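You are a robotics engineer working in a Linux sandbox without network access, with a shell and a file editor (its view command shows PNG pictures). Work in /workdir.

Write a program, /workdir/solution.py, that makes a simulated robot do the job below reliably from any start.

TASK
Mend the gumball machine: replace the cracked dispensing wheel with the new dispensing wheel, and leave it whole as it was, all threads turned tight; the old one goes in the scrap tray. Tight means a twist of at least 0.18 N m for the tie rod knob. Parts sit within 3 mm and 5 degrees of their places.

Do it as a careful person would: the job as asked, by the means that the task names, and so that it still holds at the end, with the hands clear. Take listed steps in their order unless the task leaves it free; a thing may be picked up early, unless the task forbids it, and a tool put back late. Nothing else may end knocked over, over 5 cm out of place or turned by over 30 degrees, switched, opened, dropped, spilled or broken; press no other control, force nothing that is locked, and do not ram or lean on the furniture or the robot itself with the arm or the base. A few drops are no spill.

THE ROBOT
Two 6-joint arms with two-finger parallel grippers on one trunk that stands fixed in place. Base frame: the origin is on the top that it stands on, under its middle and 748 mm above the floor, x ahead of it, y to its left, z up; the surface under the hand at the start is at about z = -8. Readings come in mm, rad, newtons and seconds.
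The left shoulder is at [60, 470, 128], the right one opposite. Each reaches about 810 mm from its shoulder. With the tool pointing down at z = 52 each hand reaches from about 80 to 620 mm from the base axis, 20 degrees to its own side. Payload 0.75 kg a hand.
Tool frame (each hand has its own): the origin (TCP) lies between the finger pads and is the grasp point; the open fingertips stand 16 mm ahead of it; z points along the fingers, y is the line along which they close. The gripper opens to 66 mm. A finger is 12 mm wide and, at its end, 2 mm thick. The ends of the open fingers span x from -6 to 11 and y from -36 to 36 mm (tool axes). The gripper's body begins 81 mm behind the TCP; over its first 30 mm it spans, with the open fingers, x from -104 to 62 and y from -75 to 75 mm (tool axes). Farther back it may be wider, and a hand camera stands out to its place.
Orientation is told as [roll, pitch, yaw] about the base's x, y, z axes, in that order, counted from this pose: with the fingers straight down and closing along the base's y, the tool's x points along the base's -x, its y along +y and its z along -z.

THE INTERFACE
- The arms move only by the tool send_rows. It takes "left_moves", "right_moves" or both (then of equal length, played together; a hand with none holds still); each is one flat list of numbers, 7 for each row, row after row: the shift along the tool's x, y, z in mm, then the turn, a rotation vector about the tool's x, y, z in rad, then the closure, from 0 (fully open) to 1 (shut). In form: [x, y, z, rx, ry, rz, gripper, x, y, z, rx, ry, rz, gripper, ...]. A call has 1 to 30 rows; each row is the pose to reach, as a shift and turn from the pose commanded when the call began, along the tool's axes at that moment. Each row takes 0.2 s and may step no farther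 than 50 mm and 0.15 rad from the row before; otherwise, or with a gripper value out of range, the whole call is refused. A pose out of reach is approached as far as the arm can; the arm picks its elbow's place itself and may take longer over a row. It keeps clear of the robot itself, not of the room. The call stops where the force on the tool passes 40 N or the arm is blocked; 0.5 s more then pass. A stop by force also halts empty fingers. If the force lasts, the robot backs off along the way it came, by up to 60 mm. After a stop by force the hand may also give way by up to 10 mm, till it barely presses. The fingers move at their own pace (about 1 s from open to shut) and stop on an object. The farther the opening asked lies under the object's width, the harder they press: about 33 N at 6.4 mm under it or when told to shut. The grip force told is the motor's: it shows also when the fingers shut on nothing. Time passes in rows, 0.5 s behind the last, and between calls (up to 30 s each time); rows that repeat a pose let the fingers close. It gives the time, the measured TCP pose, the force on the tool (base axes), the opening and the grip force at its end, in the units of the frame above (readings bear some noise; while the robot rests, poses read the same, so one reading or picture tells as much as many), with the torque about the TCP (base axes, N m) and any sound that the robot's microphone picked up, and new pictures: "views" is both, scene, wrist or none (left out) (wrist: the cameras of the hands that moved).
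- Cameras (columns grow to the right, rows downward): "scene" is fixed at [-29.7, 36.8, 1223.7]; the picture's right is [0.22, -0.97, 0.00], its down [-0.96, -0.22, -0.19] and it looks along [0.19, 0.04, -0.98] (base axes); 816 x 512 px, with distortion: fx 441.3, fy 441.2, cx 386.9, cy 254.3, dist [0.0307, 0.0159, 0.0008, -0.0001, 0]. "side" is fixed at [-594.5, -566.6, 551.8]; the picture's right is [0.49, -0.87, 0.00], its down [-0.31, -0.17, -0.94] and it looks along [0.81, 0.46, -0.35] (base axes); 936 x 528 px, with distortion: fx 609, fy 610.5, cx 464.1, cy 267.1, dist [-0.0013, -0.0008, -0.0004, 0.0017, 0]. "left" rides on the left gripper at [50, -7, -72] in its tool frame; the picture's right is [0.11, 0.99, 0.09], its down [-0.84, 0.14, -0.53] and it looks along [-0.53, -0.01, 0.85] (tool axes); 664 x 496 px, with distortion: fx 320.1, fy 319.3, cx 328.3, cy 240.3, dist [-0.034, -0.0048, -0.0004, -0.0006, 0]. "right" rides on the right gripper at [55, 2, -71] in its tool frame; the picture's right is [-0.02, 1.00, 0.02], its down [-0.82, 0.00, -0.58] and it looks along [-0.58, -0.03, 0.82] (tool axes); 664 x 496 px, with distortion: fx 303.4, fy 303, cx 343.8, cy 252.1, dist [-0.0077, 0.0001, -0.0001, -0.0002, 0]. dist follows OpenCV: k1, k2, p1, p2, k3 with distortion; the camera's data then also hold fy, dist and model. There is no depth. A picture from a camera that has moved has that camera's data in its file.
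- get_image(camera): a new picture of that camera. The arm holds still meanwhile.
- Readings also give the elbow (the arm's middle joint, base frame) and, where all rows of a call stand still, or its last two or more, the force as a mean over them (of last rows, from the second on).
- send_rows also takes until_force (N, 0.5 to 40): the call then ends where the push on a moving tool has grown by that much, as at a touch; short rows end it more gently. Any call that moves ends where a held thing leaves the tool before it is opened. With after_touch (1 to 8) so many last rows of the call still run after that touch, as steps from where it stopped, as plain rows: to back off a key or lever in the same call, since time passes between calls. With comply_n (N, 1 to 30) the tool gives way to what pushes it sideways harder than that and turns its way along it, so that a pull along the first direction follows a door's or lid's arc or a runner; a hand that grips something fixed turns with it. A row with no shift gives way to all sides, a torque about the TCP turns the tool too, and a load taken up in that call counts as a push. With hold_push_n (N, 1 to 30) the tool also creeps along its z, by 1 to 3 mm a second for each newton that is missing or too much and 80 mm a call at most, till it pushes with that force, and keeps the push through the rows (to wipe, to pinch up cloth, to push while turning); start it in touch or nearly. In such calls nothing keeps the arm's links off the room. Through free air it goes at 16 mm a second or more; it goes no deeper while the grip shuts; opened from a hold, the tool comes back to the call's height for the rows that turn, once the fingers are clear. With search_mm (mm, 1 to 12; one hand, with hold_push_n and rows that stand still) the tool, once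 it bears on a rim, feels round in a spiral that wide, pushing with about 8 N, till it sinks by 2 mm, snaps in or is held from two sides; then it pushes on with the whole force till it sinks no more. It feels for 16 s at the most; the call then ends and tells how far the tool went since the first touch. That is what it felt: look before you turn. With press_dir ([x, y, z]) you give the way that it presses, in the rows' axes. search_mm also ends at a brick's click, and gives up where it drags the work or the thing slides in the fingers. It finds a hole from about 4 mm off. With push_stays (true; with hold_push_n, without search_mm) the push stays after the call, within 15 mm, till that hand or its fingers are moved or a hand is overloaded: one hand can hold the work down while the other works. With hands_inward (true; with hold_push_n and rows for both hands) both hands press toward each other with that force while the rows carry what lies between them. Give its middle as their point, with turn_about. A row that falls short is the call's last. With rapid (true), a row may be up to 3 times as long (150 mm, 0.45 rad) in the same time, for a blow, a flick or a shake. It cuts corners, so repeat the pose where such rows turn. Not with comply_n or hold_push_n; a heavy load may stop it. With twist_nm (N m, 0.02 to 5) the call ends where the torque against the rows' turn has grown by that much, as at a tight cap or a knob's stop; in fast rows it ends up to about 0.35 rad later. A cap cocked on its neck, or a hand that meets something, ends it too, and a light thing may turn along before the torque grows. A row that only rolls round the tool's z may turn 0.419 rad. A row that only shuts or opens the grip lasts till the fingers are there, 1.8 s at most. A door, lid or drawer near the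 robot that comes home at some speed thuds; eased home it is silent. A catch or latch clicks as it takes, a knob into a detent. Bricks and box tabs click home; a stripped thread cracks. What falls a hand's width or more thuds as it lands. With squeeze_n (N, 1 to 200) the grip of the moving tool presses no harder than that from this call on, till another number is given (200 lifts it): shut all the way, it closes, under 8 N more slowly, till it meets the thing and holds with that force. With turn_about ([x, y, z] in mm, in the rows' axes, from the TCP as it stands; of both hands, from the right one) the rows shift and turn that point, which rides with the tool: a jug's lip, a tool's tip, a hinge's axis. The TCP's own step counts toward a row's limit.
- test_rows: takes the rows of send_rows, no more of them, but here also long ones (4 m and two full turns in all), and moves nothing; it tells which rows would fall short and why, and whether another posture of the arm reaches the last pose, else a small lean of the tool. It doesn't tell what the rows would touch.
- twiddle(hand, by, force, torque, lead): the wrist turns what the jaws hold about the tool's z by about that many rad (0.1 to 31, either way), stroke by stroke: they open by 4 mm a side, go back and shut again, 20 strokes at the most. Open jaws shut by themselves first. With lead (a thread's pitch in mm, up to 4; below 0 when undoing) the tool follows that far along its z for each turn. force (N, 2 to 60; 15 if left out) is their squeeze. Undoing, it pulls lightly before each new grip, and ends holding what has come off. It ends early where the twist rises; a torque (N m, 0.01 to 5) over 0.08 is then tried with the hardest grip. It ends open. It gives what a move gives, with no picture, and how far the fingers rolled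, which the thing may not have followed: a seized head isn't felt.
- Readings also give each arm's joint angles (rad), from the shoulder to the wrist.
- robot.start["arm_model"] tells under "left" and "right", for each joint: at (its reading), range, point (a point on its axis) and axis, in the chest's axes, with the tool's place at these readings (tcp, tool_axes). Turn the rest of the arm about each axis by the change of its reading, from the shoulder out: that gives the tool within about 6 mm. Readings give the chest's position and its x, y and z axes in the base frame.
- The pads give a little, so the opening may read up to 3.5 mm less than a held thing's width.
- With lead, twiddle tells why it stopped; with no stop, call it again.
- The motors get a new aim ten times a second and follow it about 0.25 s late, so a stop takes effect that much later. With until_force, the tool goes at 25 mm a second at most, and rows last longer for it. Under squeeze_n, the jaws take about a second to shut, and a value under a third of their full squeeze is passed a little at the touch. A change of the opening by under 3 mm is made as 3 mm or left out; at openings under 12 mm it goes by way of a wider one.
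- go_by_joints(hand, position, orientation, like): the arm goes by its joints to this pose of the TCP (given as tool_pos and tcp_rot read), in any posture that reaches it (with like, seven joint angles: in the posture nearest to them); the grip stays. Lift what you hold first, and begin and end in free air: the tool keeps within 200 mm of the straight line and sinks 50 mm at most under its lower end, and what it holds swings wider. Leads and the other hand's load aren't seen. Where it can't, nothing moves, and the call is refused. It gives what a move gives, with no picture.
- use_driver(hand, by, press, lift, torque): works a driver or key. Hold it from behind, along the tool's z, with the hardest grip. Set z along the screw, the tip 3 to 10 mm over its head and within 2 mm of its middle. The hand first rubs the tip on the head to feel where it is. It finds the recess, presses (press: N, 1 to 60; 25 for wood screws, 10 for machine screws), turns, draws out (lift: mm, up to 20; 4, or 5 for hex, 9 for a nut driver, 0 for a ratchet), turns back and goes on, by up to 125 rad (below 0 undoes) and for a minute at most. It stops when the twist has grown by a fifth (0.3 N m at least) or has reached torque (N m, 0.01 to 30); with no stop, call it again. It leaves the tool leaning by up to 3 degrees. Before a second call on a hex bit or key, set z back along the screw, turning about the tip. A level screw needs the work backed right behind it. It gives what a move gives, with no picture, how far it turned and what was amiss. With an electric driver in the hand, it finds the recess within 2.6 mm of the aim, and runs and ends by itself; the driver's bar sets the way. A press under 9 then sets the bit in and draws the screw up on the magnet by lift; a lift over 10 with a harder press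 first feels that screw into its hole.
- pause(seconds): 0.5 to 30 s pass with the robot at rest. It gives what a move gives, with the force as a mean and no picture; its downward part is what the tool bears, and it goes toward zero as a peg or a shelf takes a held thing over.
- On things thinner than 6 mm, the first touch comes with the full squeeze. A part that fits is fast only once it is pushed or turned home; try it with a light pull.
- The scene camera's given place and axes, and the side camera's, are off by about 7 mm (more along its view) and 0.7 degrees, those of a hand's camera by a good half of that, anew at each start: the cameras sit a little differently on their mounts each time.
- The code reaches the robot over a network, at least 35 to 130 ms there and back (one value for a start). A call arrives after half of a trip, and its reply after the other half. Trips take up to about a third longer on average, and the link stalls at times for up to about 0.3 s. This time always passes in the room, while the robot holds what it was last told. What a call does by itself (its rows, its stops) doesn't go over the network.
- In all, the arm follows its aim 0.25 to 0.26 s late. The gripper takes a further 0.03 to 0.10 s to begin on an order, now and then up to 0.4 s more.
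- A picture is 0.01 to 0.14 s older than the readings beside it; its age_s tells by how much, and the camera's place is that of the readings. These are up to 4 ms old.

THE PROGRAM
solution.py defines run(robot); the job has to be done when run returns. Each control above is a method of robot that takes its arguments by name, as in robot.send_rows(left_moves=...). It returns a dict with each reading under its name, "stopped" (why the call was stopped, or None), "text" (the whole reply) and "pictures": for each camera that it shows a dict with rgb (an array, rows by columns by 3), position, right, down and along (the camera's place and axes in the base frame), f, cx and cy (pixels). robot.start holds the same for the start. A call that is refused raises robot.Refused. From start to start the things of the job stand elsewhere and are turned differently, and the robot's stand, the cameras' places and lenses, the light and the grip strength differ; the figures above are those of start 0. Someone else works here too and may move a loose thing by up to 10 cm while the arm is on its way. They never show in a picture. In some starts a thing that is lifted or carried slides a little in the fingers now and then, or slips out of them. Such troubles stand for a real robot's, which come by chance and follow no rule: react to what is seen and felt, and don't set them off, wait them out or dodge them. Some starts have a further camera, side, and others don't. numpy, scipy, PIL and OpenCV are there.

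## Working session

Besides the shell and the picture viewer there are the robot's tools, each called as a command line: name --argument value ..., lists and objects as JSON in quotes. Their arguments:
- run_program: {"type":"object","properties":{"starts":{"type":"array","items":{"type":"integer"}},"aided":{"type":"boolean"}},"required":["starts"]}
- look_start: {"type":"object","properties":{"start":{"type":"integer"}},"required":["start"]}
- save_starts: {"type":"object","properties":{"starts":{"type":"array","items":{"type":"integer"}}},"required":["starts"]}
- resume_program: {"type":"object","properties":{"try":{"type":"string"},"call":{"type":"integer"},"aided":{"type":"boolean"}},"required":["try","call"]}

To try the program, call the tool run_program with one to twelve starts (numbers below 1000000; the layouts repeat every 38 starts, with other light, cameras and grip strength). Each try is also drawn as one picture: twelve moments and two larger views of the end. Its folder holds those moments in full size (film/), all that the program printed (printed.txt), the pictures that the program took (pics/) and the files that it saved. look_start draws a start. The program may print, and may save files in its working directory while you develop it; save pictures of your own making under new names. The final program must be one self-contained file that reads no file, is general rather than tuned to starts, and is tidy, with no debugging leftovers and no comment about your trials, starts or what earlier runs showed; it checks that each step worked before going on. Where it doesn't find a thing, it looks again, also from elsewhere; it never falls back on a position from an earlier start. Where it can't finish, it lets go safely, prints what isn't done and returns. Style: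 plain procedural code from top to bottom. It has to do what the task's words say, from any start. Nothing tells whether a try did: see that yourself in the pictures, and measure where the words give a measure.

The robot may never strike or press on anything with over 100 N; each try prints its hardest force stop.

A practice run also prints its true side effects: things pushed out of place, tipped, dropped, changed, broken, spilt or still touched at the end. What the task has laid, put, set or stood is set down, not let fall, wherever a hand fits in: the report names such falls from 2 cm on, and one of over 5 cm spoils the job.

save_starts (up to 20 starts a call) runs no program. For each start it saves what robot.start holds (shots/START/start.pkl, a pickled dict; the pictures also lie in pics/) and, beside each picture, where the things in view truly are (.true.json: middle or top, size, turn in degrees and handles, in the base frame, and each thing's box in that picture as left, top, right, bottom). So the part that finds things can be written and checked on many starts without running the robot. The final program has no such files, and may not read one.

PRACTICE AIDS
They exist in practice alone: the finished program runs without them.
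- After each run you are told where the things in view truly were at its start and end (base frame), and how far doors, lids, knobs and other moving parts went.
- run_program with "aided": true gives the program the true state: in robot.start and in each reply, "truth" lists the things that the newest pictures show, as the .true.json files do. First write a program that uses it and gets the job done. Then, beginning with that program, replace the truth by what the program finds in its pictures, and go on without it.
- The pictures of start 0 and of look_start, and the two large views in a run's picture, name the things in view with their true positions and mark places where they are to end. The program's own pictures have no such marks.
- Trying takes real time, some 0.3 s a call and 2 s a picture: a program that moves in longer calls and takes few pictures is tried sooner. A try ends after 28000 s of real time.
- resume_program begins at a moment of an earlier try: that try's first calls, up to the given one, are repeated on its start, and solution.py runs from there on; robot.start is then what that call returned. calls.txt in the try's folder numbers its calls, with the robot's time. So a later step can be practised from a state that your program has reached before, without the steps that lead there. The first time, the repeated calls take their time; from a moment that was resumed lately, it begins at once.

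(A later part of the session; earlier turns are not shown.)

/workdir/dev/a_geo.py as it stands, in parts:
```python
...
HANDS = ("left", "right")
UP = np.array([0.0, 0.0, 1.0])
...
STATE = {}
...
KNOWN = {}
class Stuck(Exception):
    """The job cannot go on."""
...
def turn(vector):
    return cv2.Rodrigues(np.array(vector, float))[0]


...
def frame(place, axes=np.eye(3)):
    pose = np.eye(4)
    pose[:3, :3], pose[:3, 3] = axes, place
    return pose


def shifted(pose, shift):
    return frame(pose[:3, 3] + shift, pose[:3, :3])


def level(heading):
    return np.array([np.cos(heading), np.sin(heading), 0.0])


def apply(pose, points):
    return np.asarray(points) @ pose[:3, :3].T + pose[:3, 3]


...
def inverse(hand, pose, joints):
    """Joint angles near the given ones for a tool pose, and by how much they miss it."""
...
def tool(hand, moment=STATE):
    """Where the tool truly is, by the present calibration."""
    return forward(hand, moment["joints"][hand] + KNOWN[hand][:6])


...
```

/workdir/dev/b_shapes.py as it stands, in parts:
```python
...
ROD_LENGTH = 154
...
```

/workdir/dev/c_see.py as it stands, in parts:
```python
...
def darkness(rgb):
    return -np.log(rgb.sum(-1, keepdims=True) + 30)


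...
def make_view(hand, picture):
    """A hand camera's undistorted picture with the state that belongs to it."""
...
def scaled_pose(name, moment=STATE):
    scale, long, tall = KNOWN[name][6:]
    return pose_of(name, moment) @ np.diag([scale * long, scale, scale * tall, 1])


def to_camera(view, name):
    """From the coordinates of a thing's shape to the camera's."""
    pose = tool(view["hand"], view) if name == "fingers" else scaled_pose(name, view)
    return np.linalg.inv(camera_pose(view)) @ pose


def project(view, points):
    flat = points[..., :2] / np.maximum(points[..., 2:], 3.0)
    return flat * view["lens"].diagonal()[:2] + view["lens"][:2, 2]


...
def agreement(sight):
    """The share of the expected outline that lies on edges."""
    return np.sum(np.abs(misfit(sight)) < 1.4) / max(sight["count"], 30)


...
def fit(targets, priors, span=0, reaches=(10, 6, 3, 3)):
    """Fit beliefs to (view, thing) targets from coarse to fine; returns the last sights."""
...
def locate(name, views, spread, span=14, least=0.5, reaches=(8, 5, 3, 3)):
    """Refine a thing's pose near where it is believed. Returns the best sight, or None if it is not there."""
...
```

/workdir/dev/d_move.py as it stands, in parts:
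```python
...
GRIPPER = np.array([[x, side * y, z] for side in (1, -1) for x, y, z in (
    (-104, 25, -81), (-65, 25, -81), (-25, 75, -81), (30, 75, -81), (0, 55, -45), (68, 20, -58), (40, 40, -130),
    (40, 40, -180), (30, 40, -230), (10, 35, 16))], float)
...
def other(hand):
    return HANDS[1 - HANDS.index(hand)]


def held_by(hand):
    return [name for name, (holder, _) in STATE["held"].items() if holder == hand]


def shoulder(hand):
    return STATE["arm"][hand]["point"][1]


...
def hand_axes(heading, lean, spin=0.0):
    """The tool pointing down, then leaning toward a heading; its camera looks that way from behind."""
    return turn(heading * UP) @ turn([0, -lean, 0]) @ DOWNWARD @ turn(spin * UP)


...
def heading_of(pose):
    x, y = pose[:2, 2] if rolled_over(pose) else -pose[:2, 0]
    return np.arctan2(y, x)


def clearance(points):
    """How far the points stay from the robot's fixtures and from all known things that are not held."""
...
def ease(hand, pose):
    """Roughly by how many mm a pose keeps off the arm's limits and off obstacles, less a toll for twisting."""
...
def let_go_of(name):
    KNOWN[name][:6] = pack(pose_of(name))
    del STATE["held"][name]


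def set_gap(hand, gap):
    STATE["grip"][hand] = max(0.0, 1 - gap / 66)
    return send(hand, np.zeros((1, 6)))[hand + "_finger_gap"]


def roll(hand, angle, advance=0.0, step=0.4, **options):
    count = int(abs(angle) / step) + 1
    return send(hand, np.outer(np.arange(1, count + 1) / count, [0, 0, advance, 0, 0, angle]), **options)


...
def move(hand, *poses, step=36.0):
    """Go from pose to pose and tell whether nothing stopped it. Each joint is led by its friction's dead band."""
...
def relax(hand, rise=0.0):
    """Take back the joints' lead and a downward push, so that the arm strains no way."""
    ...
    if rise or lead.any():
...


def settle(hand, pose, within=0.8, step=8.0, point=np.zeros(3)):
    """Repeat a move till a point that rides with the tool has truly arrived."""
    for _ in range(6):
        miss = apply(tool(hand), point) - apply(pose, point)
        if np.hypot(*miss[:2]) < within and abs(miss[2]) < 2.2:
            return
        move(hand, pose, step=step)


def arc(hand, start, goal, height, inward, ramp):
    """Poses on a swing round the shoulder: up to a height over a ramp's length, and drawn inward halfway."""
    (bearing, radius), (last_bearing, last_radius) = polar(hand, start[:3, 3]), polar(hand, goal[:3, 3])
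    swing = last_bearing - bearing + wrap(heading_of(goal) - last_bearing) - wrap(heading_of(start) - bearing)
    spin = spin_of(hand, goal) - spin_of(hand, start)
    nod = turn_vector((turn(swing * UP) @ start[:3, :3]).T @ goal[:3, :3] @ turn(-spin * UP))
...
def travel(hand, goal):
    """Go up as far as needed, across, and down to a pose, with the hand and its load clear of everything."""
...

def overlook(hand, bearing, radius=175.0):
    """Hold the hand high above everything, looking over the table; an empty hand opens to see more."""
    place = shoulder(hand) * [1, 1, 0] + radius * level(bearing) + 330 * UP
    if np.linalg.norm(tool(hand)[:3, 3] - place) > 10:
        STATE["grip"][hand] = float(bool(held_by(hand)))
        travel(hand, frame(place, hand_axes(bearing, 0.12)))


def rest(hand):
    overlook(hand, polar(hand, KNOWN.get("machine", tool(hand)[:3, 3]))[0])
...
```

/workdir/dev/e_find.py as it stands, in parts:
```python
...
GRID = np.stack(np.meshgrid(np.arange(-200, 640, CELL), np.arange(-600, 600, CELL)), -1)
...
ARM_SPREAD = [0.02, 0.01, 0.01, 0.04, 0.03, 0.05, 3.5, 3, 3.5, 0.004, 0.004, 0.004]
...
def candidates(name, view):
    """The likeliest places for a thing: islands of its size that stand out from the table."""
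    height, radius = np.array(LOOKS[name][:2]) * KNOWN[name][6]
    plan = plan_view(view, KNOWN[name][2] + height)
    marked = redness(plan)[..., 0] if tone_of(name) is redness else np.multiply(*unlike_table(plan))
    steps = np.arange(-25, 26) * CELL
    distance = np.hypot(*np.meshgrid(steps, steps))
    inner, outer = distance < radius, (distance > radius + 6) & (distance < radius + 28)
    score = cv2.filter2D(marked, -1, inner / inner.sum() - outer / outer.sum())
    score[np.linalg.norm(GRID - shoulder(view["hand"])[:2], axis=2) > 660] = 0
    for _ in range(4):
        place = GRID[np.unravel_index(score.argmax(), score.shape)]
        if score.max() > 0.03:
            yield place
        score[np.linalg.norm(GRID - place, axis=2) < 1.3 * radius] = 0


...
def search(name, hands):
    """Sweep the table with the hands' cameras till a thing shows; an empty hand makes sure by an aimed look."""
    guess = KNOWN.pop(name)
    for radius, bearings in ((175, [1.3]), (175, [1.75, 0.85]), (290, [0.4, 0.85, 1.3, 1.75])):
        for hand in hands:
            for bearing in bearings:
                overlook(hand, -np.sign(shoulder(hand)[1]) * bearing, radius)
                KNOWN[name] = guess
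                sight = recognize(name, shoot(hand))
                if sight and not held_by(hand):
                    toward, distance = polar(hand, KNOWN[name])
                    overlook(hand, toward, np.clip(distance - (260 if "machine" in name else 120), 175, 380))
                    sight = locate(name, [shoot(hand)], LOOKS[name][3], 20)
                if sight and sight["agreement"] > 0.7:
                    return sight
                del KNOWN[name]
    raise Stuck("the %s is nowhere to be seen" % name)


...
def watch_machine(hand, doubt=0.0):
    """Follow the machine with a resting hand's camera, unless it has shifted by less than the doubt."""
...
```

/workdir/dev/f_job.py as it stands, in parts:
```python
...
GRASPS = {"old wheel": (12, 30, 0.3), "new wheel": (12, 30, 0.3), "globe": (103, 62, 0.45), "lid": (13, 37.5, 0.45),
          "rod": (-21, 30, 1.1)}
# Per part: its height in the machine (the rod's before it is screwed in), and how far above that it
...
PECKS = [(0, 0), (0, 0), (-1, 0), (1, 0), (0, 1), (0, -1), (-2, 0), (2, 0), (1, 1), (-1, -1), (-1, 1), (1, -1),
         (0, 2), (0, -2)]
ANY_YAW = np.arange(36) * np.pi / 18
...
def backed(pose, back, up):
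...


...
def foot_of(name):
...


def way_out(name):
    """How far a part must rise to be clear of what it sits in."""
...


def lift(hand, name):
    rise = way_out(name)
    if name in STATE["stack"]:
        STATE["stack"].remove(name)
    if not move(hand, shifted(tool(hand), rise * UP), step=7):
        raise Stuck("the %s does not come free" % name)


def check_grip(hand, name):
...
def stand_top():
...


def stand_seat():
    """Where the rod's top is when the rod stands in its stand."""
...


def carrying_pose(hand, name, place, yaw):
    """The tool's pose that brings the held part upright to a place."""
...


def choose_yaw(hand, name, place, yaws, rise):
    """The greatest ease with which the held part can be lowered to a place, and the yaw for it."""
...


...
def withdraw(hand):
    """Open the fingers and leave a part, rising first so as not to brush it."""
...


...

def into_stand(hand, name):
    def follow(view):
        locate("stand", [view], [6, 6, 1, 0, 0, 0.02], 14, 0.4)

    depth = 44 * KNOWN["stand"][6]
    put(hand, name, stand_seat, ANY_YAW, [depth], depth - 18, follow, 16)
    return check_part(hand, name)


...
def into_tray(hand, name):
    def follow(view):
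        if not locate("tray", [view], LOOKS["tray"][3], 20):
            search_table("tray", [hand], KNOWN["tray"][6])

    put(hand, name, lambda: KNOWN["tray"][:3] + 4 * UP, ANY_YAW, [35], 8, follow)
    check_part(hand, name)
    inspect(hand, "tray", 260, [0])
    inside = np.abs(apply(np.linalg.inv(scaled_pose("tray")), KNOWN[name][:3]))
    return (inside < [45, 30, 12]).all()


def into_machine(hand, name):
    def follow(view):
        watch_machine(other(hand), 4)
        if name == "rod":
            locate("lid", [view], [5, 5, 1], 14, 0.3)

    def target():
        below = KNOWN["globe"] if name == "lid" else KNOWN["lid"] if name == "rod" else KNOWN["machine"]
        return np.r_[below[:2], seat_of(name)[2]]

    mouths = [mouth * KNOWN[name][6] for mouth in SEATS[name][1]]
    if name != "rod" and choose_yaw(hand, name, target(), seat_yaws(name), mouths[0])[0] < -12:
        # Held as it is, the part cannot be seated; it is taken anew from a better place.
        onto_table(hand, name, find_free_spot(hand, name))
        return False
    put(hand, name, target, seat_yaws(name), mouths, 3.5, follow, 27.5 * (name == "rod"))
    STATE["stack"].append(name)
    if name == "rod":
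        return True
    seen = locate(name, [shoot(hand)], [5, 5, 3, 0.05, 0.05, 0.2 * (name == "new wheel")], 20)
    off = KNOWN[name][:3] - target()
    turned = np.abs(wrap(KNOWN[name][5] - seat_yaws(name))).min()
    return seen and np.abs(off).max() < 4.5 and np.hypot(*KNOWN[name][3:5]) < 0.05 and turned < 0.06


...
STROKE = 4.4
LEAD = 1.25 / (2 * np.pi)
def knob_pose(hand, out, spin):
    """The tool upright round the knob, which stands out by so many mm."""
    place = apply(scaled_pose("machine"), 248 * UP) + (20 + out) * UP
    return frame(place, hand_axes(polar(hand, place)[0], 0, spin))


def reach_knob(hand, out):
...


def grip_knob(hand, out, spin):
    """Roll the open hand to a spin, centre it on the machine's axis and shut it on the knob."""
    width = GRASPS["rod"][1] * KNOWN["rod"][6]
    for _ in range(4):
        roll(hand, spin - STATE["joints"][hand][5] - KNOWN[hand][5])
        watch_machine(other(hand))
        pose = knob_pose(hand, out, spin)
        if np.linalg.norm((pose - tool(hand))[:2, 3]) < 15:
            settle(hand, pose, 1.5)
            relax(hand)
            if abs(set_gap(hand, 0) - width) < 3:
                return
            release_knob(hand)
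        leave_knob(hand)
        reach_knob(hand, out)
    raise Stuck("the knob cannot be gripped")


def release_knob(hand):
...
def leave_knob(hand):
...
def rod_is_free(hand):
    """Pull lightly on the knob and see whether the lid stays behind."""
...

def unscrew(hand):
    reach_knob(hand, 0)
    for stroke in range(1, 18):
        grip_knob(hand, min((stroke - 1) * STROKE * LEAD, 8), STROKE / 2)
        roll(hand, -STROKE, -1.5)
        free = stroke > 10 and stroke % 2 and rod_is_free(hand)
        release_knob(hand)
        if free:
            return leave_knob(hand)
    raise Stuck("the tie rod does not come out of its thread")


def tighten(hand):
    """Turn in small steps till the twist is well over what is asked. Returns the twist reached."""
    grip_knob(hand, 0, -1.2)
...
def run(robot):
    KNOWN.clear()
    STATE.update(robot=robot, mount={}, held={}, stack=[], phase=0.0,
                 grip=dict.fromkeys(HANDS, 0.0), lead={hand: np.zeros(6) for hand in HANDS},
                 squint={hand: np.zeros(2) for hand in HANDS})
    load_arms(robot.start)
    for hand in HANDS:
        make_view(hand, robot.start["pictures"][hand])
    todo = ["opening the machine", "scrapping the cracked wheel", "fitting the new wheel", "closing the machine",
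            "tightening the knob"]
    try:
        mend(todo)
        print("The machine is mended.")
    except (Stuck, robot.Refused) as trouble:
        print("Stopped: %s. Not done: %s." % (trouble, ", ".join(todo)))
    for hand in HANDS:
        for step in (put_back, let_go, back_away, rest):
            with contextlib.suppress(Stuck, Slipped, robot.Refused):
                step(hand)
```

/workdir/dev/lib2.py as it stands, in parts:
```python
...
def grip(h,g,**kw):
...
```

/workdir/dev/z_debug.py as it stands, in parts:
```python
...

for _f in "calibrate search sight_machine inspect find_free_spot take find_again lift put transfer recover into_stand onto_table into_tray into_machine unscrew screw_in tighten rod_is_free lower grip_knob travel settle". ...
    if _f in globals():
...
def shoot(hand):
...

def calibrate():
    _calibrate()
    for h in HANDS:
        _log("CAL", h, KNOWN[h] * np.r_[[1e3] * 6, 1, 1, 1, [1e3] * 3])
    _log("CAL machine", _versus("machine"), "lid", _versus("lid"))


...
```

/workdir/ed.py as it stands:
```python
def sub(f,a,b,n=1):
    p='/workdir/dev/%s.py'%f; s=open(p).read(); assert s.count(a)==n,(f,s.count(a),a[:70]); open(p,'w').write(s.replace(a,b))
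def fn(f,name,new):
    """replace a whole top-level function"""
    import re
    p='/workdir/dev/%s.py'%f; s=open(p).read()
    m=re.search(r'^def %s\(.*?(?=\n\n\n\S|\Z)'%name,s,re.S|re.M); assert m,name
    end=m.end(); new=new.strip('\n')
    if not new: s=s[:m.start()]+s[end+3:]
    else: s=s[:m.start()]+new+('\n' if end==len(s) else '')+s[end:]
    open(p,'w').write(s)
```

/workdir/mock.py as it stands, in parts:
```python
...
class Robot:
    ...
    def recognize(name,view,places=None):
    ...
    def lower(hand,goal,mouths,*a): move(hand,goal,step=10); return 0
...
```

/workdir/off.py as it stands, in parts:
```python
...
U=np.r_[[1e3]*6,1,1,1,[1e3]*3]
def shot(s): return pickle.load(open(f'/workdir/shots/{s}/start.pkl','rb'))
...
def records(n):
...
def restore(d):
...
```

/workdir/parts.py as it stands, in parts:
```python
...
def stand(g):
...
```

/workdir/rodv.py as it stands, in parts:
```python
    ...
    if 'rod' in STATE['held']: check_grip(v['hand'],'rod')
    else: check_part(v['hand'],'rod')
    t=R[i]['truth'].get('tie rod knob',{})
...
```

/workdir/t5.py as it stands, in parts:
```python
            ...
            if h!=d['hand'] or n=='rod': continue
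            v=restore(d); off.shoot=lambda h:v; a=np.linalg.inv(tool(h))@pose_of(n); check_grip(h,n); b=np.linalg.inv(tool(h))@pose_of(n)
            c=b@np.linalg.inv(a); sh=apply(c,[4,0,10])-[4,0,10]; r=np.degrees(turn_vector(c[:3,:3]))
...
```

View /workdir/pics/c.png

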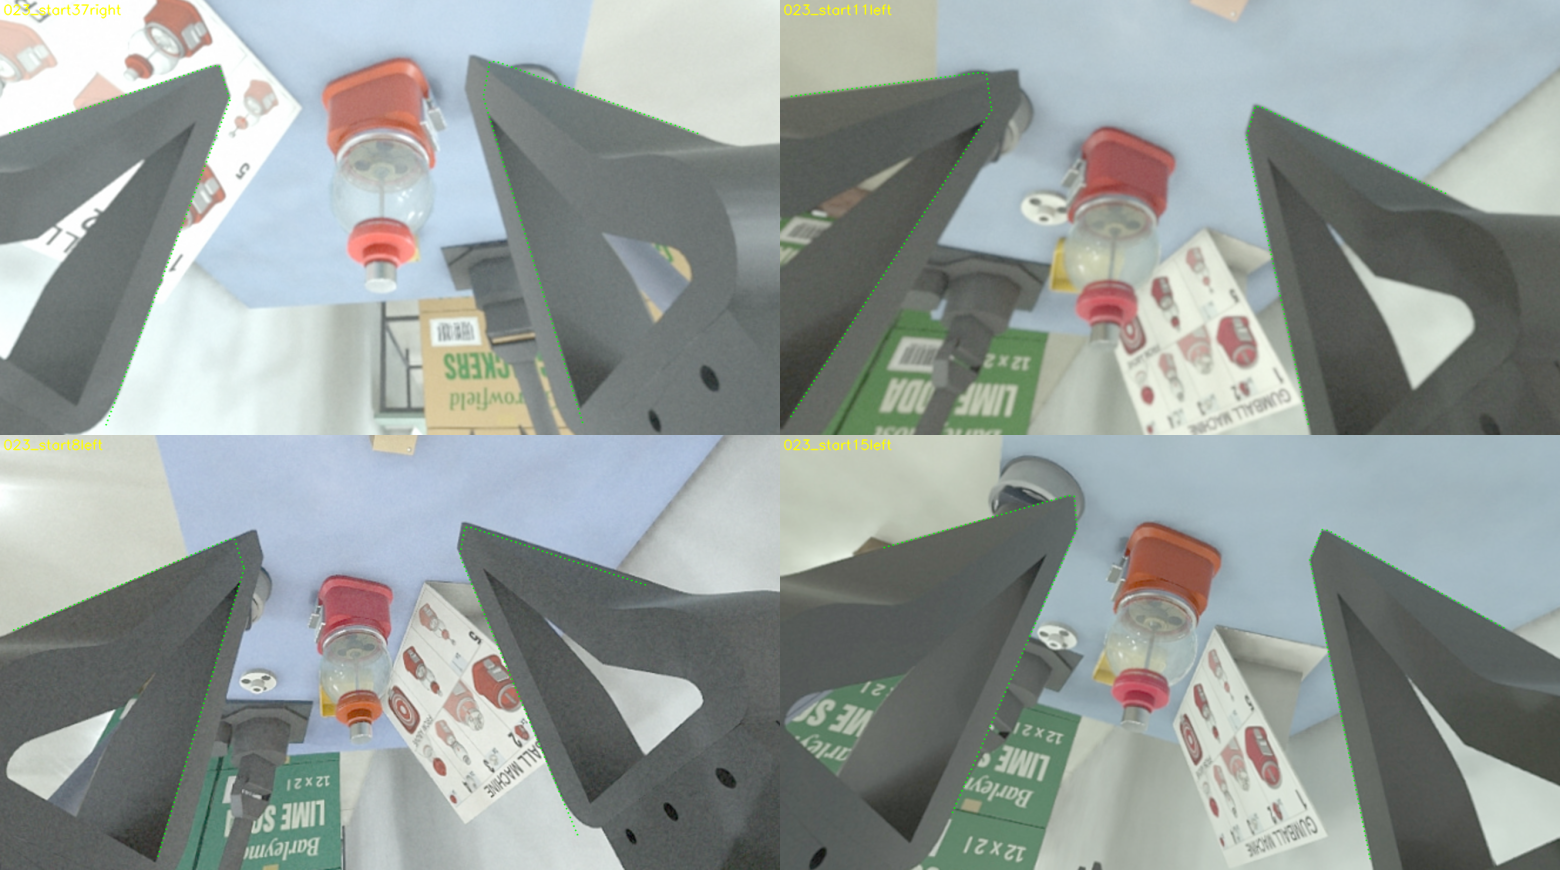

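```bash
cd /workdir && cat > t6.py <<'EOF'
from off import *
import off
off.darkness=lambda rgb: -rgb.sum(-1,keepdims=True)/800
S=pickle.load(open('/tmp/calset.pkl','rb')); ims=[];lab=[]; rng=np.random.default_rng(0)
def go(v,x0):
    h=v['hand']; KNOWN[h]=x0.copy(); v['slopes']={}
    s=fit([(v,'fingers')],{h:(np.zeros(12),ARM_SPREAD)},30,(30,20,10,5,3))[0]
    return agreement(s),(KNOWN[h]*U)[6:],project(v,apply(to_camera(v,'fingers'),[[5,30,10],[5,-30,10]]))
for run,R in S.items():
    if run.startswith('021'): continue
    st=shot(int(run[9:]))
    for i in list(R)[:2]:
        v=restore(R[i]); h=v['hand']; v0=make_view(h,st['pictures'][h]); w={**v,'rgb':np.maximum(v['rgb'],v0['rgb'])}
        a,x,p=go(w,np.zeros(12)); a1,x1,p1=go(v,np.zeros(12)); a0,x0,p0=go({**v,'rgb':v0['rgb']},np.zeros(12))
        bad=[0,0]
        for k in range(6):
            x00=np.r_[np.zeros(6),x/U[6:]+rng.normal(size=6)*[5,5,5,.008,.008,.008]]
            bad[0]+=np.abs(go(w,x00)[2]-p).max()>2; bad[1]+=np.abs(go(v,x00)[2]-p).max()>2
        print(run[9:],h[0],'%.2f'%a,x.round(1),'single %.1f start %.1f'%(np.abs(p1-p).max(),np.abs(p0-p).max()),*bad)
EOF
python3 t6.py
```

```text
14 l 0.99 [ 1.4  1.9 -2.4 -5.   1.2  5. ] single 0.1 start 0.1 0 0
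14 r 1.00 [ 4.3  0.2 -3.3  5.9  2.   0.2] single 0.1 start 0.1 0 0
17 l 1.00 [-3.3  0.9  0.6 -0.6 -2.3  1. ] single 0.0 start 0.0 0 0
17 r 0.98 [-3.5  0.6  1.3  0.8  3.5  1. ] single 0.0 start 0.2 0 0
20 l 1.00 [ 2.1  0.5 -1.9 -2.5  0.9 -5.9] single 0.1 start 0.1 0 0
20 r 1.00 [-3.5 -2.3 -1.3  5.3 -2.4  2.8] single 0.3 start 0.1 0 0
23 l 0.99 [ 1.9 -2.3 -0.7 -0.5  0.8  0.1] single 0.1 start 0.1 0 0
23 r 0.98 [ 1.8 -1.2 -1.3  0.9  1.8 -0.8] single 0.1 start 0.0 0 2
3 l 1.00 [ 0.5 -3.1  7.2 -2.3  1.7 -1.8] single 0.1 start 0.1 0 0
3 r 1.00 [-0.4 -7.7  5.5  1.1  0.3  3.7] single 0.1 start 0.1 0 0
31 l 1.00 [ 1.1 -0.4 -5.  -4.7  2.3  0.8] single 6.9 start 0.1 0 6
31 r 1.00 [-2.7 -0.1  0.3 -0.7 -3.8  2.4] single 14.6 start 0.0 0 5
5 l 1.00 [-2.6  1.7  0.6 -2.4 -2.3  3.2] single 0.0 start 0.0 0 0
5 r 1.00 [-2.2  0.1 -2.9 -0.4 -2.1  6.2] single 0.2 start 0.1 0 0
6 l 1.00 [ 0.8  1.5  0.9  3.7  1.3 -5.5] single 0.0 start 0.1 0 0
6 r 0.99 [-5.7  2.3  1.  -1.   3.1  2. ] single 0.1 start 0.1 0 0
11 l 1.00 [ 2.5 -0.7 -6.1 -3.3 -1.8 -7.3] single 0.2 start 0.1 0 0
11 r 1.00 [-3.5  2.9 -1.3 -1.5 -1.4  0.7] single 0.0 start 0.0 0 0
15 l 1.00 [ 3.4 -2.3 -1.4 -1.9  6.6 -3.8] single 0.0 start 0.1 0 0
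15 r 1.00 [-1.3  0.  -0.3 -4.4  4.4  1.1] single 0.2 start 0.1 0 0
18 l 1.00 [ 0.2 -0.7 -1.  -6.6 -1.9  0.7] single 0.1 start 0.1 0 3
18 r 0.98 [ 0.2  1.9 -0.8 -2.1 -2.7  0.4] single 2.8 start 0.1 0 6
21 l 1.00 [ 4.8  1.4  2.  -3.3  3.2  2.9] single 0.0 start 0.1 0 0
21 r 0.97 [-7.   1.   5.8 -5.7  2.3  2.5] single 0.1 start 0.2 0 0
26 l 1.00 [ 3.  -1.1 -2.4 -0.7 -1.5 -4.6] single 0.0 start 0.1 0 0
26 r 0.98 [ 1.7  0.5  0.8 -4.9 -1.2  5.8] single 0.1 start 0.1 0 0
27 l 1.00 [-1.8 -3.7  2.5 -2.6 -3.9  5.9] single 0.1 start 0.1 2 0
27 r 0.96 [ 4.3 -3.7 -0.9  0.8 -0.2  4.5] single 0.1 start 0.1 0 0
32 l 1.00 [-3.4 -0.1  0.   1.5 -2.1 -2.2] single 0.0 start 0.1 0 0
32 r 0.98 [-0.7 -4.   2.  -3.2  1.8  5.2] single 0.1 start 0.0 0 1
34 l 1.00 [-5.2  2.3  5.5 -1.9  0.8 -5.2] single 0.1 start 0.1 0 0
34 r 1.00 [-1.1 -1.8  8.8  0.9  0.2  3.5] single 0.1 start 0.1 0 0
35 l 1.00 [ 0.  -1.7 -0.8 -4.1 -5.8  7.3] single 0.0 start 0.1 0 0
35 r 0.98 [-5.3 -0.4  0.6 -0.6 -1.9  4.1] single 0.0 start 0.1 0 0
36 l 1.00 [-0.7  2.5  2.1 -1.3  0.8 -0.7] single 0.0 start 0.1 0 0
36 r 0.99 [-0.3 -2.2 -1.4  7.1  4.4 -1. ] single 0.2 start 0.1 0 0
37 l 1.00 [ 2.8 -0.7  1.2 -2.5 -1.2  0.1] single 0.1 start 0.1 0 0
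37 r 1.00 [ 2.2  2.4 -6.7 -2.9  0.2  4.5] single 0.2 start 0.3 0 0
8 l 1.00 [ 8.8 -2.  -2.2 -0.4  0.3 -2.9] single 0.0 start 0.1 0 0
8 r 0.99 [ 1.7  1.5  1.2 -7.  -2.9  7.1] single 0.1 start 0.1 0 0
```

```bash
cd /workdir && python3 - <<'EOF'
from ed import *
sub('c_see','return -np.log(rgb.sum(-1, keepdims=True) + 30)','return -rgb.sum(-1, keepdims=True) / 800')
sub('e_find','''    for hand in HANDS:
        overlook(hand, -np.sign(shoulder(hand)[1]) * 1.3)
        sights += fit([(shoot(hand), "fingers")], {hand: priors[hand]}, 30, (20, 10, 5, 3))
''','''    sights += [fit_fingers(hand, priors[hand]) for hand in HANDS]
''')
sub('e_find','''def calibrate():
''','''def fit_fingers(hand, prior):
    """Learn a camera's place from the dark fingers, taking the brighter of two backgrounds everywhere."""
    set_gap(hand, 66)
    first = shoot(hand)
    overlook(hand, -np.sign(shoulder(hand)[1]) * 1.3)
    view, fits = shoot(hand), []
    view["rgb"] = np.maximum(view["rgb"], first["rgb"])
    for depth in (0, -6, 6):
        KNOWN[hand] = depth * np.eye(12)[8]
        sight = fit([(view, "fingers")], {hand: prior}, 30, (30, 20, 10, 5, 3))[0]
        fits.append((agreement(sight), sight, KNOWN[hand]))
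    _, sight, KNOWN[hand] = max(fits, key=lambda entry: entry[0])
    return sight


def calibrate():
''')
sub('f_job','''    for hand in HANDS:
        make_view(hand, robot.start["pictures"][hand])
''','')
EOF
grep "new wheel v" runs/023_start8/log.txt | sed 's/  */ /g' | cut -c1-170; python3 off.py 023_start8 4 390 262 267 269 271 273 275 277 279 281 283 285 41
```

```text
 62.0 #41 recognize(new wheel v41) -> None [0.0 0.0 -11.3 | 0.0 0.0 0.0 | 0.880 1.00 1.00] ERR [-40. 273. -0.9] yaw -39.0 tilt 0
 65.4 #43 recognize(new wheel v43) -> sight(0.95 n91) [39.3 -274.1 -10.3 | 0.0 0.0 -38.7 | 0.880 1.00 1.00] ERR [-0.7 -1.1 0.1] yaw -39.0 tilt 0
 67.4 #45 locate(new wheel v45 20) -> sight(0.96 n90) [39.2 -274.7 -9.5 | 0.0 0.0 -38.8 | 0.880 1.00 1.00] ERR [-0.8 -1.7 0.9] yaw -39.0 tilt 0
 372.2 #262 recognize(new wheel v262 ) -> None [39.2 -274.7 -9.5 | 0.0 0.0 -38.8 | 0.880 1.00 1.00] ERR [-38.8 38.3 0.9] yaw -40.0 tilt 0
 379.7 #267 recognize(new wheel v267) -> None [0.0 0.0 -11.3 | 0.0 0.0 -38.8 | 0.880 1.00 1.00] ERR [-78. 313. -0.9] yaw -40.0 tilt 0
 383.1 #269 recognize(new wheel v269) -> None [0.0 0.0 -11.3 | 0.0 0.0 -38.8 | 0.880 1.00 1.00] ERR [-78. 313. -0.9] yaw -40.0 tilt 0
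 387.7 #271 recognize(new wheel v271) -> sight(0.65 n31) [160.2 -68.2 -11.4 | 0.0 0.0 -38.0 | 0.880 1.00 1.00] ERR [ 82.2 244.8 -0.9] yaw -40.0 tilt 0
 390.6 #273 locate(new wheel v273 20) -> None [160.2 -68.2 -11.4 | 0.0 0.0 -38.0 | 0.880 1.00 1.00] ERR [ 82.2 244.8 -0.9] yaw -40.0 tilt 0
 393.9 #275 recognize(new wheel v275) -> sight(0.63 n89) [372.2 -277.8 -11.3 | 0.0 0.0 -75.7 | 0.880 1.00 1.00] ERR [294.2 35.2 -0.8] yaw -40.0 tilt 0
 396.2 #277 locate(new wheel v277 20) -> sight(0.56 n68) [377.2 -258.0 -11.2 | 0.0 0.0 -68.5 | 0.880 1.00 1.00] ERR [299.2 55. -0.8] yaw -40.0 tilt 0
 398.2 #279 recognize(new wheel v279) -> None [0.0 0.0 -11.3 | 0.0 0.0 -38.8 | 0.880 1.00 1.00] ERR [-78. 313. -0.9] yaw -40.0 tilt 0
 401.0 #281 recognize(new wheel v281) -> sight(0.66 n41) [270.1 127.5 -11.6 | 0.0 0.0 8.2 | 0.880 1.00 1.00] ERR [192.1 440.5 -1.2] yaw -40.0 tilt 0
 403.5 #283 locate(new wheel v283 20) -> sight(0.63 n41) [269.6 130.4 -11.8 | 0.0 0.0 19.2 | 0.880 1.00 1.00] ERR [191.6 443.4 -1.4] yaw -40.0 tilt 0
 406.1 #285 recognize(new wheel v285) -> None [0.0 0.0 -11.3 | 0.0 0.0 -38.8 | 0.880 1.00 1.00] ERR [-78. 313. -0.9] yaw -40.0 tilt 0
```

View /workdir/pics/c.png

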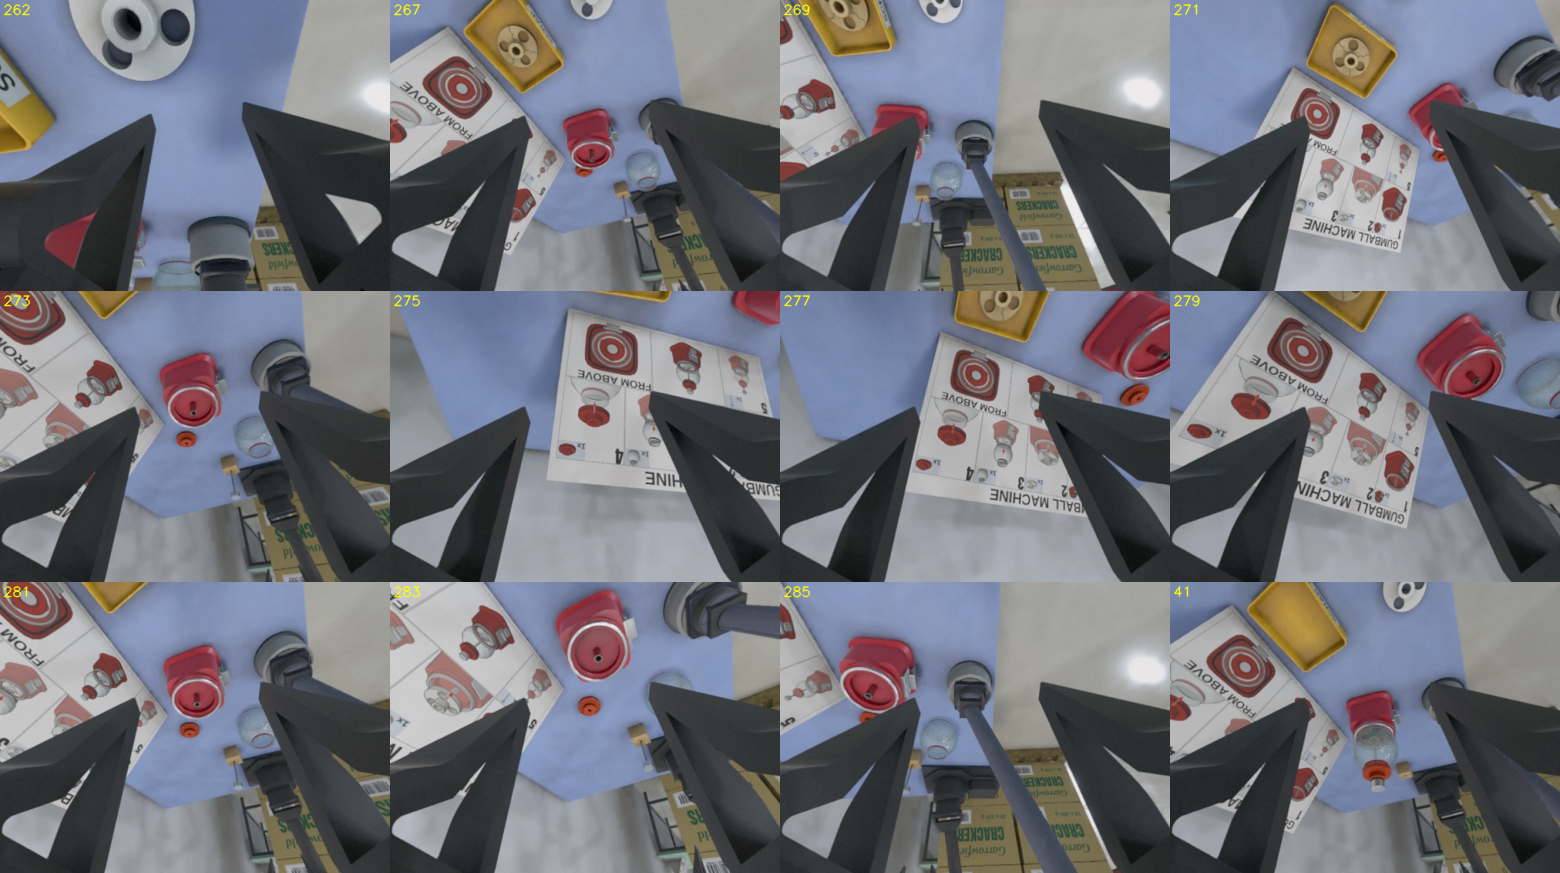

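```bash
cd /workdir && cat > t7.py <<'EOF'
from off import *
import re
R=records('023_start37'); restore(R[140])
for r,z,l in ((175,330,.12),(175,250,0),(175,220,-.1),(175,200,-.15),(175,180,-.2),(150,200,-.1),(140,230,0),(200,200,-.2),(130,260,0)):
    p=frame(shoulder('right')*[1,1,0]+r*level(1.3)+z*UP,hand_axes(1.3,l)); print(r,z,l,inverse('right',p,[1.3,0,1.6,0,1.2,0])[0],round(ease('right',p)),round(clearance(apply(p,GRIPPER))))
F=[]
for f in glob.glob('runs/02[13]_*/log.txt'):
    ins=False
    for l in open(f):
        if ' . ' not in l: ins='settle(' in l
        elif ins: F.append((float(re.search(r'F\[(.*?)\]',l)[1].split(',')[2]),f[5:16],l.split()[1]))
F.sort(); print(len(F),F[-22:])
for i in (140,147,154):
  for sp in ([.5,.5,5],[1.5,1.5,5],[3,3,6]):
    v=restore(R[i]); locate('lid',[v],[5,5,1],20,.35); KNOWN['rod'][:2]=KNOWN['lid'][:2]; s=locate('rod',[v],sp,20,0); print(i,sp,'%.2f'%s['agreement'],KNOWN['rod'][:3]-KNOWN['lid'][:3])
EOF
python3 t7.py
```

```text
175 330 0.12 [ 1.3  -0.61  1.77  0.    1.86 -0.  ] 30 143
175 250 0 [ 1.3  -0.61  2.04  0.    1.71 -0.  ] 30 69
175 220 -0.1 [ 1.3  -0.55  2.11  0.    1.68 -0.  ] 30 67
175 200 -0.15 [ 1.3  -0.51  2.15  0.    1.65 -0.  ] 30 66
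175 180 -0.2 [ 1.3  -0.47  2.19  0.    1.61 -0.  ] 30 66
150 200 -0.1 [ 1.3  -0.63  2.23  0.    1.65 -0.  ] 30 43
140 230 0 [ 1.3  -0.74  2.18  0.    1.7  -0.  ] 30 44
200 200 -0.2 [ 1.3  -0.39  2.07  0.    1.66 -0.  ] 30 85
130 260 0 [ 1.3  -0.75  2.08  0.    1.81 -0.  ] 30 74
2583 [(6.2, '023_start34', '#388'), (6.2, '023_start37', '#94'), (6.3, '023_start18', '#108'), (6.4, '023_start32', '#485'), (6.5, '021_start3/', '#408'), (6.6, '023_start26', '#413'), (6.8, '023_start18', '#382'), (6.8, '023_start18', '#433'), (6.9, '023_start34', '#70'), (7.0, '023_start36', '#114'), (7.1, '023_start18', '#420'), (7.1, '023_start36', '#423'), (7.2, '023_start26', '#408'), (7.2, '023_start36', '#427'), (7.6, '023_start34', '#402'), (8.1, '023_start15', '#406'), (8.6, '023_start15', '#434'), (9.0, '023_start11', '#192'), (11.2, '023_start11', '#193'), (14.5, '023_start11', '#194'), (15.0, '023_start11', '#196'), (17.3, '023_start11', '#195')]
140 [0.5, 0.5, 5] 0.32 [ 0.45  0.1  56.26]
140 [1.5, 1.5, 5] 0.81 [ 2.09  1.1  57.45]
140 [3, 3, 6] 0.92 [ 2.46  1.47 57.75]
147 [0.5, 0.5, 5] 0.31 [ 0.6   0.08 56.26]
147 [1.5, 1.5, 5] 0.84 [ 2.07  0.92 57.25]
147 [3, 3, 6] 0.92 [ 2.39  1.2  57.46]
154 [0.5, 0.5, 5] 0.35 [ 0.6   0.05 56.09]
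154 [1.5, 1.5, 5] 0.84 [ 2.05  1.   57.32]
154 [3, 3, 6] 0.92 [ 2.41  1.35 57.59]
```

```bash
cd /workdir && python3 - <<'EOF'
from ed import *
fn('d_move','settle','''
def settle(hand, pose, within=0.8, step=8.0, point=np.zeros(3)):
    """Repeat a move till a point that rides with the tool has truly arrived; if the hand bears, stay above."""
    owed = 0.0
    for tries in range(6):
        miss = apply(tool(hand), point) - apply(pose, point)
        if np.hypot(*miss[:2]) < within and abs(miss[2]) < 2.2:
            return
        owed = owed + miss[2] if tries and miss[2] > 0 else 0.0
        if owed > 4 and STATE["reading"][hand + "_ft_force"][2] > 8:
            relax(hand, owed)
            pose, owed = shifted(pose, (miss[2] + 1.5) * UP), 0.0
        move(hand, pose, step=step)
''')
fn('d_move','overlook','''
def overlook(hand, bearing, radius=175.0):
    """Look over the table from high above, tilting back for the nearest part; an empty hand opens to see more."""
    place = shoulder(hand) * [1, 1, 0] + max(radius, 175) * level(bearing) + 330 * UP
    pose = frame(place, hand_axes(bearing, 0.12 - max(175 - radius, 0) / 330))
    if np.linalg.norm(apply(tool(hand), 200 * UP) - apply(pose, 200 * UP)) > 15:
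        STATE["grip"][hand] = float(bool(held_by(hand)))
        travel(hand, pose)
''')
sub('e_find','((175, [1.3]), (175, [1.75, 0.85]), (290, [0.4, 0.85, 1.3, 1.75]))','((175, [1.3]), (100, [1.75, 0.85]), (290, [1.75, 1.3, 0.85, 0.4]))')
sub('e_find','else 120), 175, 380))','else 120), 100, 380))')
sub('e_find','sight["agreement"] > 0.7:','sight["agreement"] > 0.72:')
sub('e_find','''axis=2) > 660] = 0
''','''axis=2) > 660] = 0
    for twin in ("old wheel", "new wheel"):
        if name.endswith("wheel") and twin != name and twin in KNOWN:
            score[np.linalg.norm(GRID - KNOWN[twin][:2], axis=2) < 55] = 0
''')
fn('f_job','check_part','''
def follow_lid(view):
    """Find the seated lid in a close view; the rod, if it is in, stands in its middle."""
    sight = locate("lid", [view], [5, 5, 1], 20, 0.45)
    if "rod" in STATE["stack"]:
        KNOWN["rod"][:2] = KNOWN["lid"][:2]
    return sight


def check_part(hand, name):
    """From just behind a free part, see whether it is there and refine its pose."""
    view = shoot(hand)
    if name != "rod":
        return recognize(name, view, [KNOWN[name][:2]])
    if name not in STATE["stack"]:
        return locate(name, [view], [4, 4, 3, 0.04, 0.04], 20, 0.35)
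    return follow_lid(view) and locate(name, [view], [2, 2, 5], 20, 0.45)
''')
fn('f_job','lift','''
def lift(hand, name):
    clear = shifted(tool(hand), way_out(name) * UP)
    if name in STATE["stack"]:
        STATE["stack"].remove(name)
    if not any(move(hand, clear, step=7) for _ in range(2)):
        raise Stuck("the %s does not come free" % name)
''')
fn('f_job','check_grip','''
def check_grip(name, view, tilt=0.06):
    """Measure how a part lies in the fingers."""
    return locate(name, [view], [6, 6, 5, tilt, tilt, 0.1 * name.endswith("wheel")], 20, 0.45, (12, 8, 5, 3, 3))
''')
fn('f_job','put','''
def hover(hand, name, place, yaw, aside=0.0):
    """Hold the part a little above a place, if need be aside of it, and return the view from there."""
    pose = carrying_pose(hand, name, place + 17 * UP, yaw)
    travel(hand, backed(shifted(pose, aside * level(heading_of(pose) + np.pi / 2)), abs(aside) / 4, 0))
    return shoot(hand)


def gauge_rod(hand):
    """Measure where the held rod's tip is, against the plain top of its stand. The rod may have swung in the grip."""
    place = stand_top() + ROD_LENGTH * KNOWN["rod"][6] * UP
    hinge = STATE["held"]["rod"][1][1, :2]
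    for aside, least in ((14, 0.9), (-14, 0.85), (14, 0.7), (-14, 0.55)):
        view = hover(hand, "rod", place, choose_yaw(hand, "rod", stand_seat(), ANY_YAW, 44)[1], aside)
        before = KNOWN["rod"].copy()
        for swing in (0, 0.08, -0.08, 0.16, -0.16, 0.3, -0.3):
            KNOWN["rod"][3:5] += swing * hinge
            check_grip("rod", view)
            if locate("rod", [{**view, "detail": "shaft"}], [0, 0, 0, 0.1, 0.1], 14, least, (3, 3, 3)):
                return locate("stand", [view], [6, 6, 1, 0, 0, 0.02], 14, 0.45)
            KNOWN["rod"] = before.copy()
    raise Stuck("the tie rod's tip cannot be made out")


def put(hand, name, target, yaws, mouths=(), slack=2.5, follow=None):
    """Carry the held part over target(), feel it down till it bears, and let go once it is home.

    follow(view) brings the target up to date while the part hovers."""
    top, rod = max(mouths, default=0), name == "rod"
    for peck in PECKS:
        if rod:
            gauge_rod(hand)
        for _ in range(3):
            place = target()
            yaw = choose_yaw(hand, name, place, yaws, top)[1]
            view = hover(hand, name, place + top * UP, yaw, 14 * rod)
            check_grip(name, view, 0 if rod else 0.06)
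            if follow:
                follow(view)
            if np.linalg.norm(target() - place) < 12:
                break
        pose = carrying_pose(hand, name, target(), yaw)
        pose = shifted(pose, 1.8 * turn(heading_of(pose) * UP)[:, :2] @ peck)
        foot = apply(np.linalg.inv(tool(hand)), foot_of(name))
        settle(hand, shifted(pose, (top + 7) * UP), 0.8 if mouths else 3.0, 5.0, foot)
        if lower(hand, pose, mouths) < slack and (not rod or check_grip(name, {**shoot(hand), "detail": "seated rod"}, 0)):
            let_go_of(name)
            return withdraw(hand)
        move(hand, shifted(pose, (top + 12) * UP), step=7)
    raise Stuck("the %s does not go into its place" % name)
''')
fn('f_job','into_stand','''
def into_stand(hand, name):
    depth = 44 * KNOWN["stand"][6]
    put(hand, name, stand_seat, ANY_YAW, [depth], depth - 18)
    return check_part(hand, name)
''')
sub('f_job','''        watch_machine(other(hand), 4)
        if name == "rod":
            locate("lid", [view], [5, 5, 1], 14, 0.3)
''','''        watch_machine(other(hand), 8)
        if name == "rod":
            follow_lid(view)
''')
sub('f_job',', follow, 27.5 * (name == "rod"))',', follow)')
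sub('f_job','place = apply(scaled_pose("machine"), 248 * UP) + (20 + out) * UP','place = KNOWN["lid"][:3] + (28 * KNOWN["lid"][6] + 20 + out) * UP')
sub('f_job','''        watch_machine(other(hand))
        pose = knob_pose(hand, out, spin)
        if np.linalg.norm((pose - tool(hand))[:2, 3]) < 15:
            settle(hand, pose, 1.5)
''','''        if follow_lid(shoot(hand)):
            settle(hand, knob_pose(hand, out, spin), 1.3)
''')
fn('f_job','unscrew','''
def unscrew(hand):
    reach_knob(hand, 0)
    turned = 0.0
    for stroke in range(20):
        grip_knob(hand, min(turned * LEAD, 8), STROKE / 2)
        roll(hand, -STROKE, -1.5, twist_nm=0.25 if stroke else 1.0)
        turned += STROKE / 2 - STATE["joints"][hand][5]
        free = turned > 46 and rod_is_free(hand)
        release_knob(hand)
        if free:
            return leave_knob(hand)
    raise Stuck("the tie rod does not come out of its thread")
''')
EOF
cat mock.py
```

```text
# kinematic mock: perfect robot, perfect vision; finds reach / clearance problems on all layouts
from off import *
import off,traceback
G=vars(off)
class Robot:
    class Refused(Exception): pass
    def __init__(s,start): s.start=start; s.r={k:v for k,v in start.items() if k!='pictures'}; s.r['stopped']=None; s.t=0; s.minroom=(99,''); s.cmd={}
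    def send_rows(s,twist_nm=None,**k):
        h='left' if 'left_moves' in k else 'right'; rows=np.reshape(k[h+'_moves'],(-1,7)); assert len(rows)<=30
        qa=STATE['joints'][h]; q=s.cmd.get(h,qa); p0=forward(h,q); db=np.array([4.5,8,8.5,2.3,2.5,5])/1000; last=np.eye(4); lo,hi=STATE['arm'][h]['range'].T
        for r in rows:
            f=frame(r[:3],turn(r[3:6])); d=np.linalg.inv(last)@f; last=f; w=turn_vector(d[:3,:3])
            if np.linalg.norm(d[:3,3])>50 or np.linalg.norm(w)>(.419 if np.abs(w[:2]).max()<1e-6 else .15): raise s.Refused('step')
            qa=q-np.clip(q-qa,-db,db); q,miss=inverse(h,p0@f,q)
            if miss>6 or (q<lo-.02).any() or (q>hi+.02).any(): raise Exception('reach %s %s'%(q,miss))
        s.cmd[h]=q; db=np.array([4.5,np.clip(polar(h,p0[:3,3])[1]/55,3,9),8.5,2.3,2.5,5])/1000; q=q-np.clip(q-qa,-db,db)
        p=forward(h,q); r=dict(s.r); r[h+'_tool_pos']=p[:3,3]; r[h+'_tcp_rot']=Rotation.from_matrix(p[:3,:3]@DOWNWARD).as_euler('xyz')
        r[h+'_joint angles']=np.insert(q*STATE['arm'][h]['sense'],2,0); r[h+'_finger_gap']=66*(1-rows[-1,6]) if rows[-1,6]<1 else s.width
        s.t+=.6+.2*len(rows); s.r=r; return r
def one(n,seed,jit=0):
    rng=np.random.default_rng(seed); T=truths(n); st=shot(n); R=Robot(st); sc=T['tie rod knob']['size'][2]/154; z=T['scrap tray']['foot_top_z'][0]
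    def P(k,y=0,s=sc): return np.r_[np.array(T[k]['centre'][:2])+rng.uniform(-jit,jit,2),z,0,0,np.radians(T[k]['yaw']+y),s,1,1]
    W={'machine':P('tie rod knob'),'tray':P('scrap tray',0,1),'new wheel':P('new dispensing wheel',rng.uniform(0,120) if jit else 0)}
    side=-np.sign(W['tray'][1]); W['stand']=np.r_[W['machine'][0]+rng.uniform(-20,45)+.4*abs(W['machine'][1]),min(abs(W['machine'][1]+side*rng.uniform(290,350)),420)*side,z,0,0,0,sc,1,1]
    sh=np.array([60,470*side]); d=W['stand'][:2]-sh; W['stand'][:2]=sh+d*max(1,158/np.linalg.norm(d))
    def locate(name,views,*a,**k):
        if name=='whole machine': KNOWN[name]=W['machine'].copy()
        elif name in W and not KNOWN[name][:2].any(): KNOWN[name]=W[name].copy()
        elif name=='old wheel' and name in STATE['stack']: KNOWN[name][5]=W['machine'][5]
        return {'view':None,'name':name,'count':99,'agreement':1}
    def recognize(name,view,places=None):
        if name in W and not places and polar(view['hand'],W[name])[1]>660: return None
        return locate(name,[view])
    def lower(hand,goal,mouths,*a): move(hand,goal,step=10); return 0
    take0=G.setdefault('take0',G['take'])
    def take(hand,name): R.width=GRASPS[name][1]*sc; R.what=name; r=take0(hand,name); log.append("%s %.1f%s"%(name[:3],wrap(heading_of(tool(hand))-polar(hand,tool(hand)[:3,3])[0]),"" if name=='rod' or abs(np.arcsin(-tool(hand)[2,0])-GRASPS[name][2])<.1 else " LEAN%.2f"%-tool(hand)[2,0])); return r
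    def screw(hand):
        R.width=30*sc; reach_knob(hand,8); grip_knob(hand,8,-STROKE/2); roll(hand,STROKE,1.5); release_knob(hand); leave_knob(hand)
    f0=G.setdefault('f0',G['find_free_spot'])
    def ffs(h,n): s=f0(h,n); log.append('@%d,%d'%tuple(s[:2])); return s
    G.update(locate=locate,recognize=recognize,shoot=lambda h:{'hand':h},fit=lambda *a:[],adjust=lambda *a:0,plan_view=lambda *a:0,lower=lower,take=take,unscrew=screw,screw_in=screw,find_free_spot=ffs,
      unlike_table=lambda p:(np.zeros(GRID.shape[:2]),(GRID[...,0]>-60)&(GRID[...,0]<(400 if n==3 else 680))))
    log=[]; G['print']=lambda *a:log.append(a[0][:60]) if 'mended' not in a[0] else 0
    m0=G.setdefault('m0',G['mend'])
    def mend(t):
        try: m0(t)
        except Exception as e: log.append('FAIL '+'>'.join(f.name for f in traceback.extract_tb(e.__traceback__)[2:])+' '+getattr(R,'what','')+' '+repr(e)[:60]+' stand %s'%W['stand'][:2].round())
    G['mend']=mend; run(R); return '%d t%d %s'%(n,R.t,' | '.join(log))
if __name__=='__main__':
    import builtins
    seed,jit=int(sys.argv[1]),float(sys.argv[2])
    for n in map(int,sys.argv[3:] or range(38)): builtins.print(one(n,seed*100+n,jit),flush=True)
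```

```bash
cd /workdir && sed -i "s/G.update(locate=locate,/G.update(fit_fingers=lambda h,p:(make_view(h,st['pictures'][h]),overlook(h,-np.sign(shoulder(h)[1])*1.3),{'view':None,'name':'f'})[2],locate=locate,/" mock.py && sed -i 's/"rod": (-21, 30, 1.1)/"rod": (-21, 30, 1.2)/' dev/f_job.py && (timeout 560 python3 mock.py 1 1 $(seq 0 18) > m1.txt 2>&1 & timeout 560 python3 mock.py 1 1 $(seq 19 37) > m2.txt 2>&1; wait; cat m1.txt m2.txt | awk '/FAIL|Stop|Error/{print; next}{printf "%s:%s/%s ", $1,$4,$NF}')
```

```text
0:-0.3/-1.1 1:-0.6/-1.6 2:-0.5/-1.2 3:0.5/1.6 4:-0.3/-1.6 5:-0.3/-1.4 6:-0.6/-1.6 7:-0.3/-1.2 8:-0.6/-1.1 9:-0.5/-1.4 10:-0.6/-0.9 11:-0.3/-0.6 12:-0.3/-1.6 13:-0.6/-1.6 14:-0.5/-1.6 15:-0.5/-1.1 16:-0.3/-1.2 17:-0.3/-0.8 18:-0.3/-1.1 19:-0.5/-1.6 20:-0.5/-1.6 21:-0.5/-1.4 22 t72 FAIL inspect  Stuck('the stand cannot be made out') stand [159. 342.]
23:-0.6/-1.6 24:-0.3/-1.6 25:-0.3/-1.4 26:-0.5/-1.1 27:-0.6/-1.4 28:-0.5/-1.2 29:-0.6/-1.6 30:-0.5/-1.1 31:-0.6/-1.6 32:-0.3/-1.6 33:-0.3/-1.6 34:-0.3/-0.9 35:-0.6/-1.6 36:-0.3/-1.2 37:-0.3/-1.1 
```

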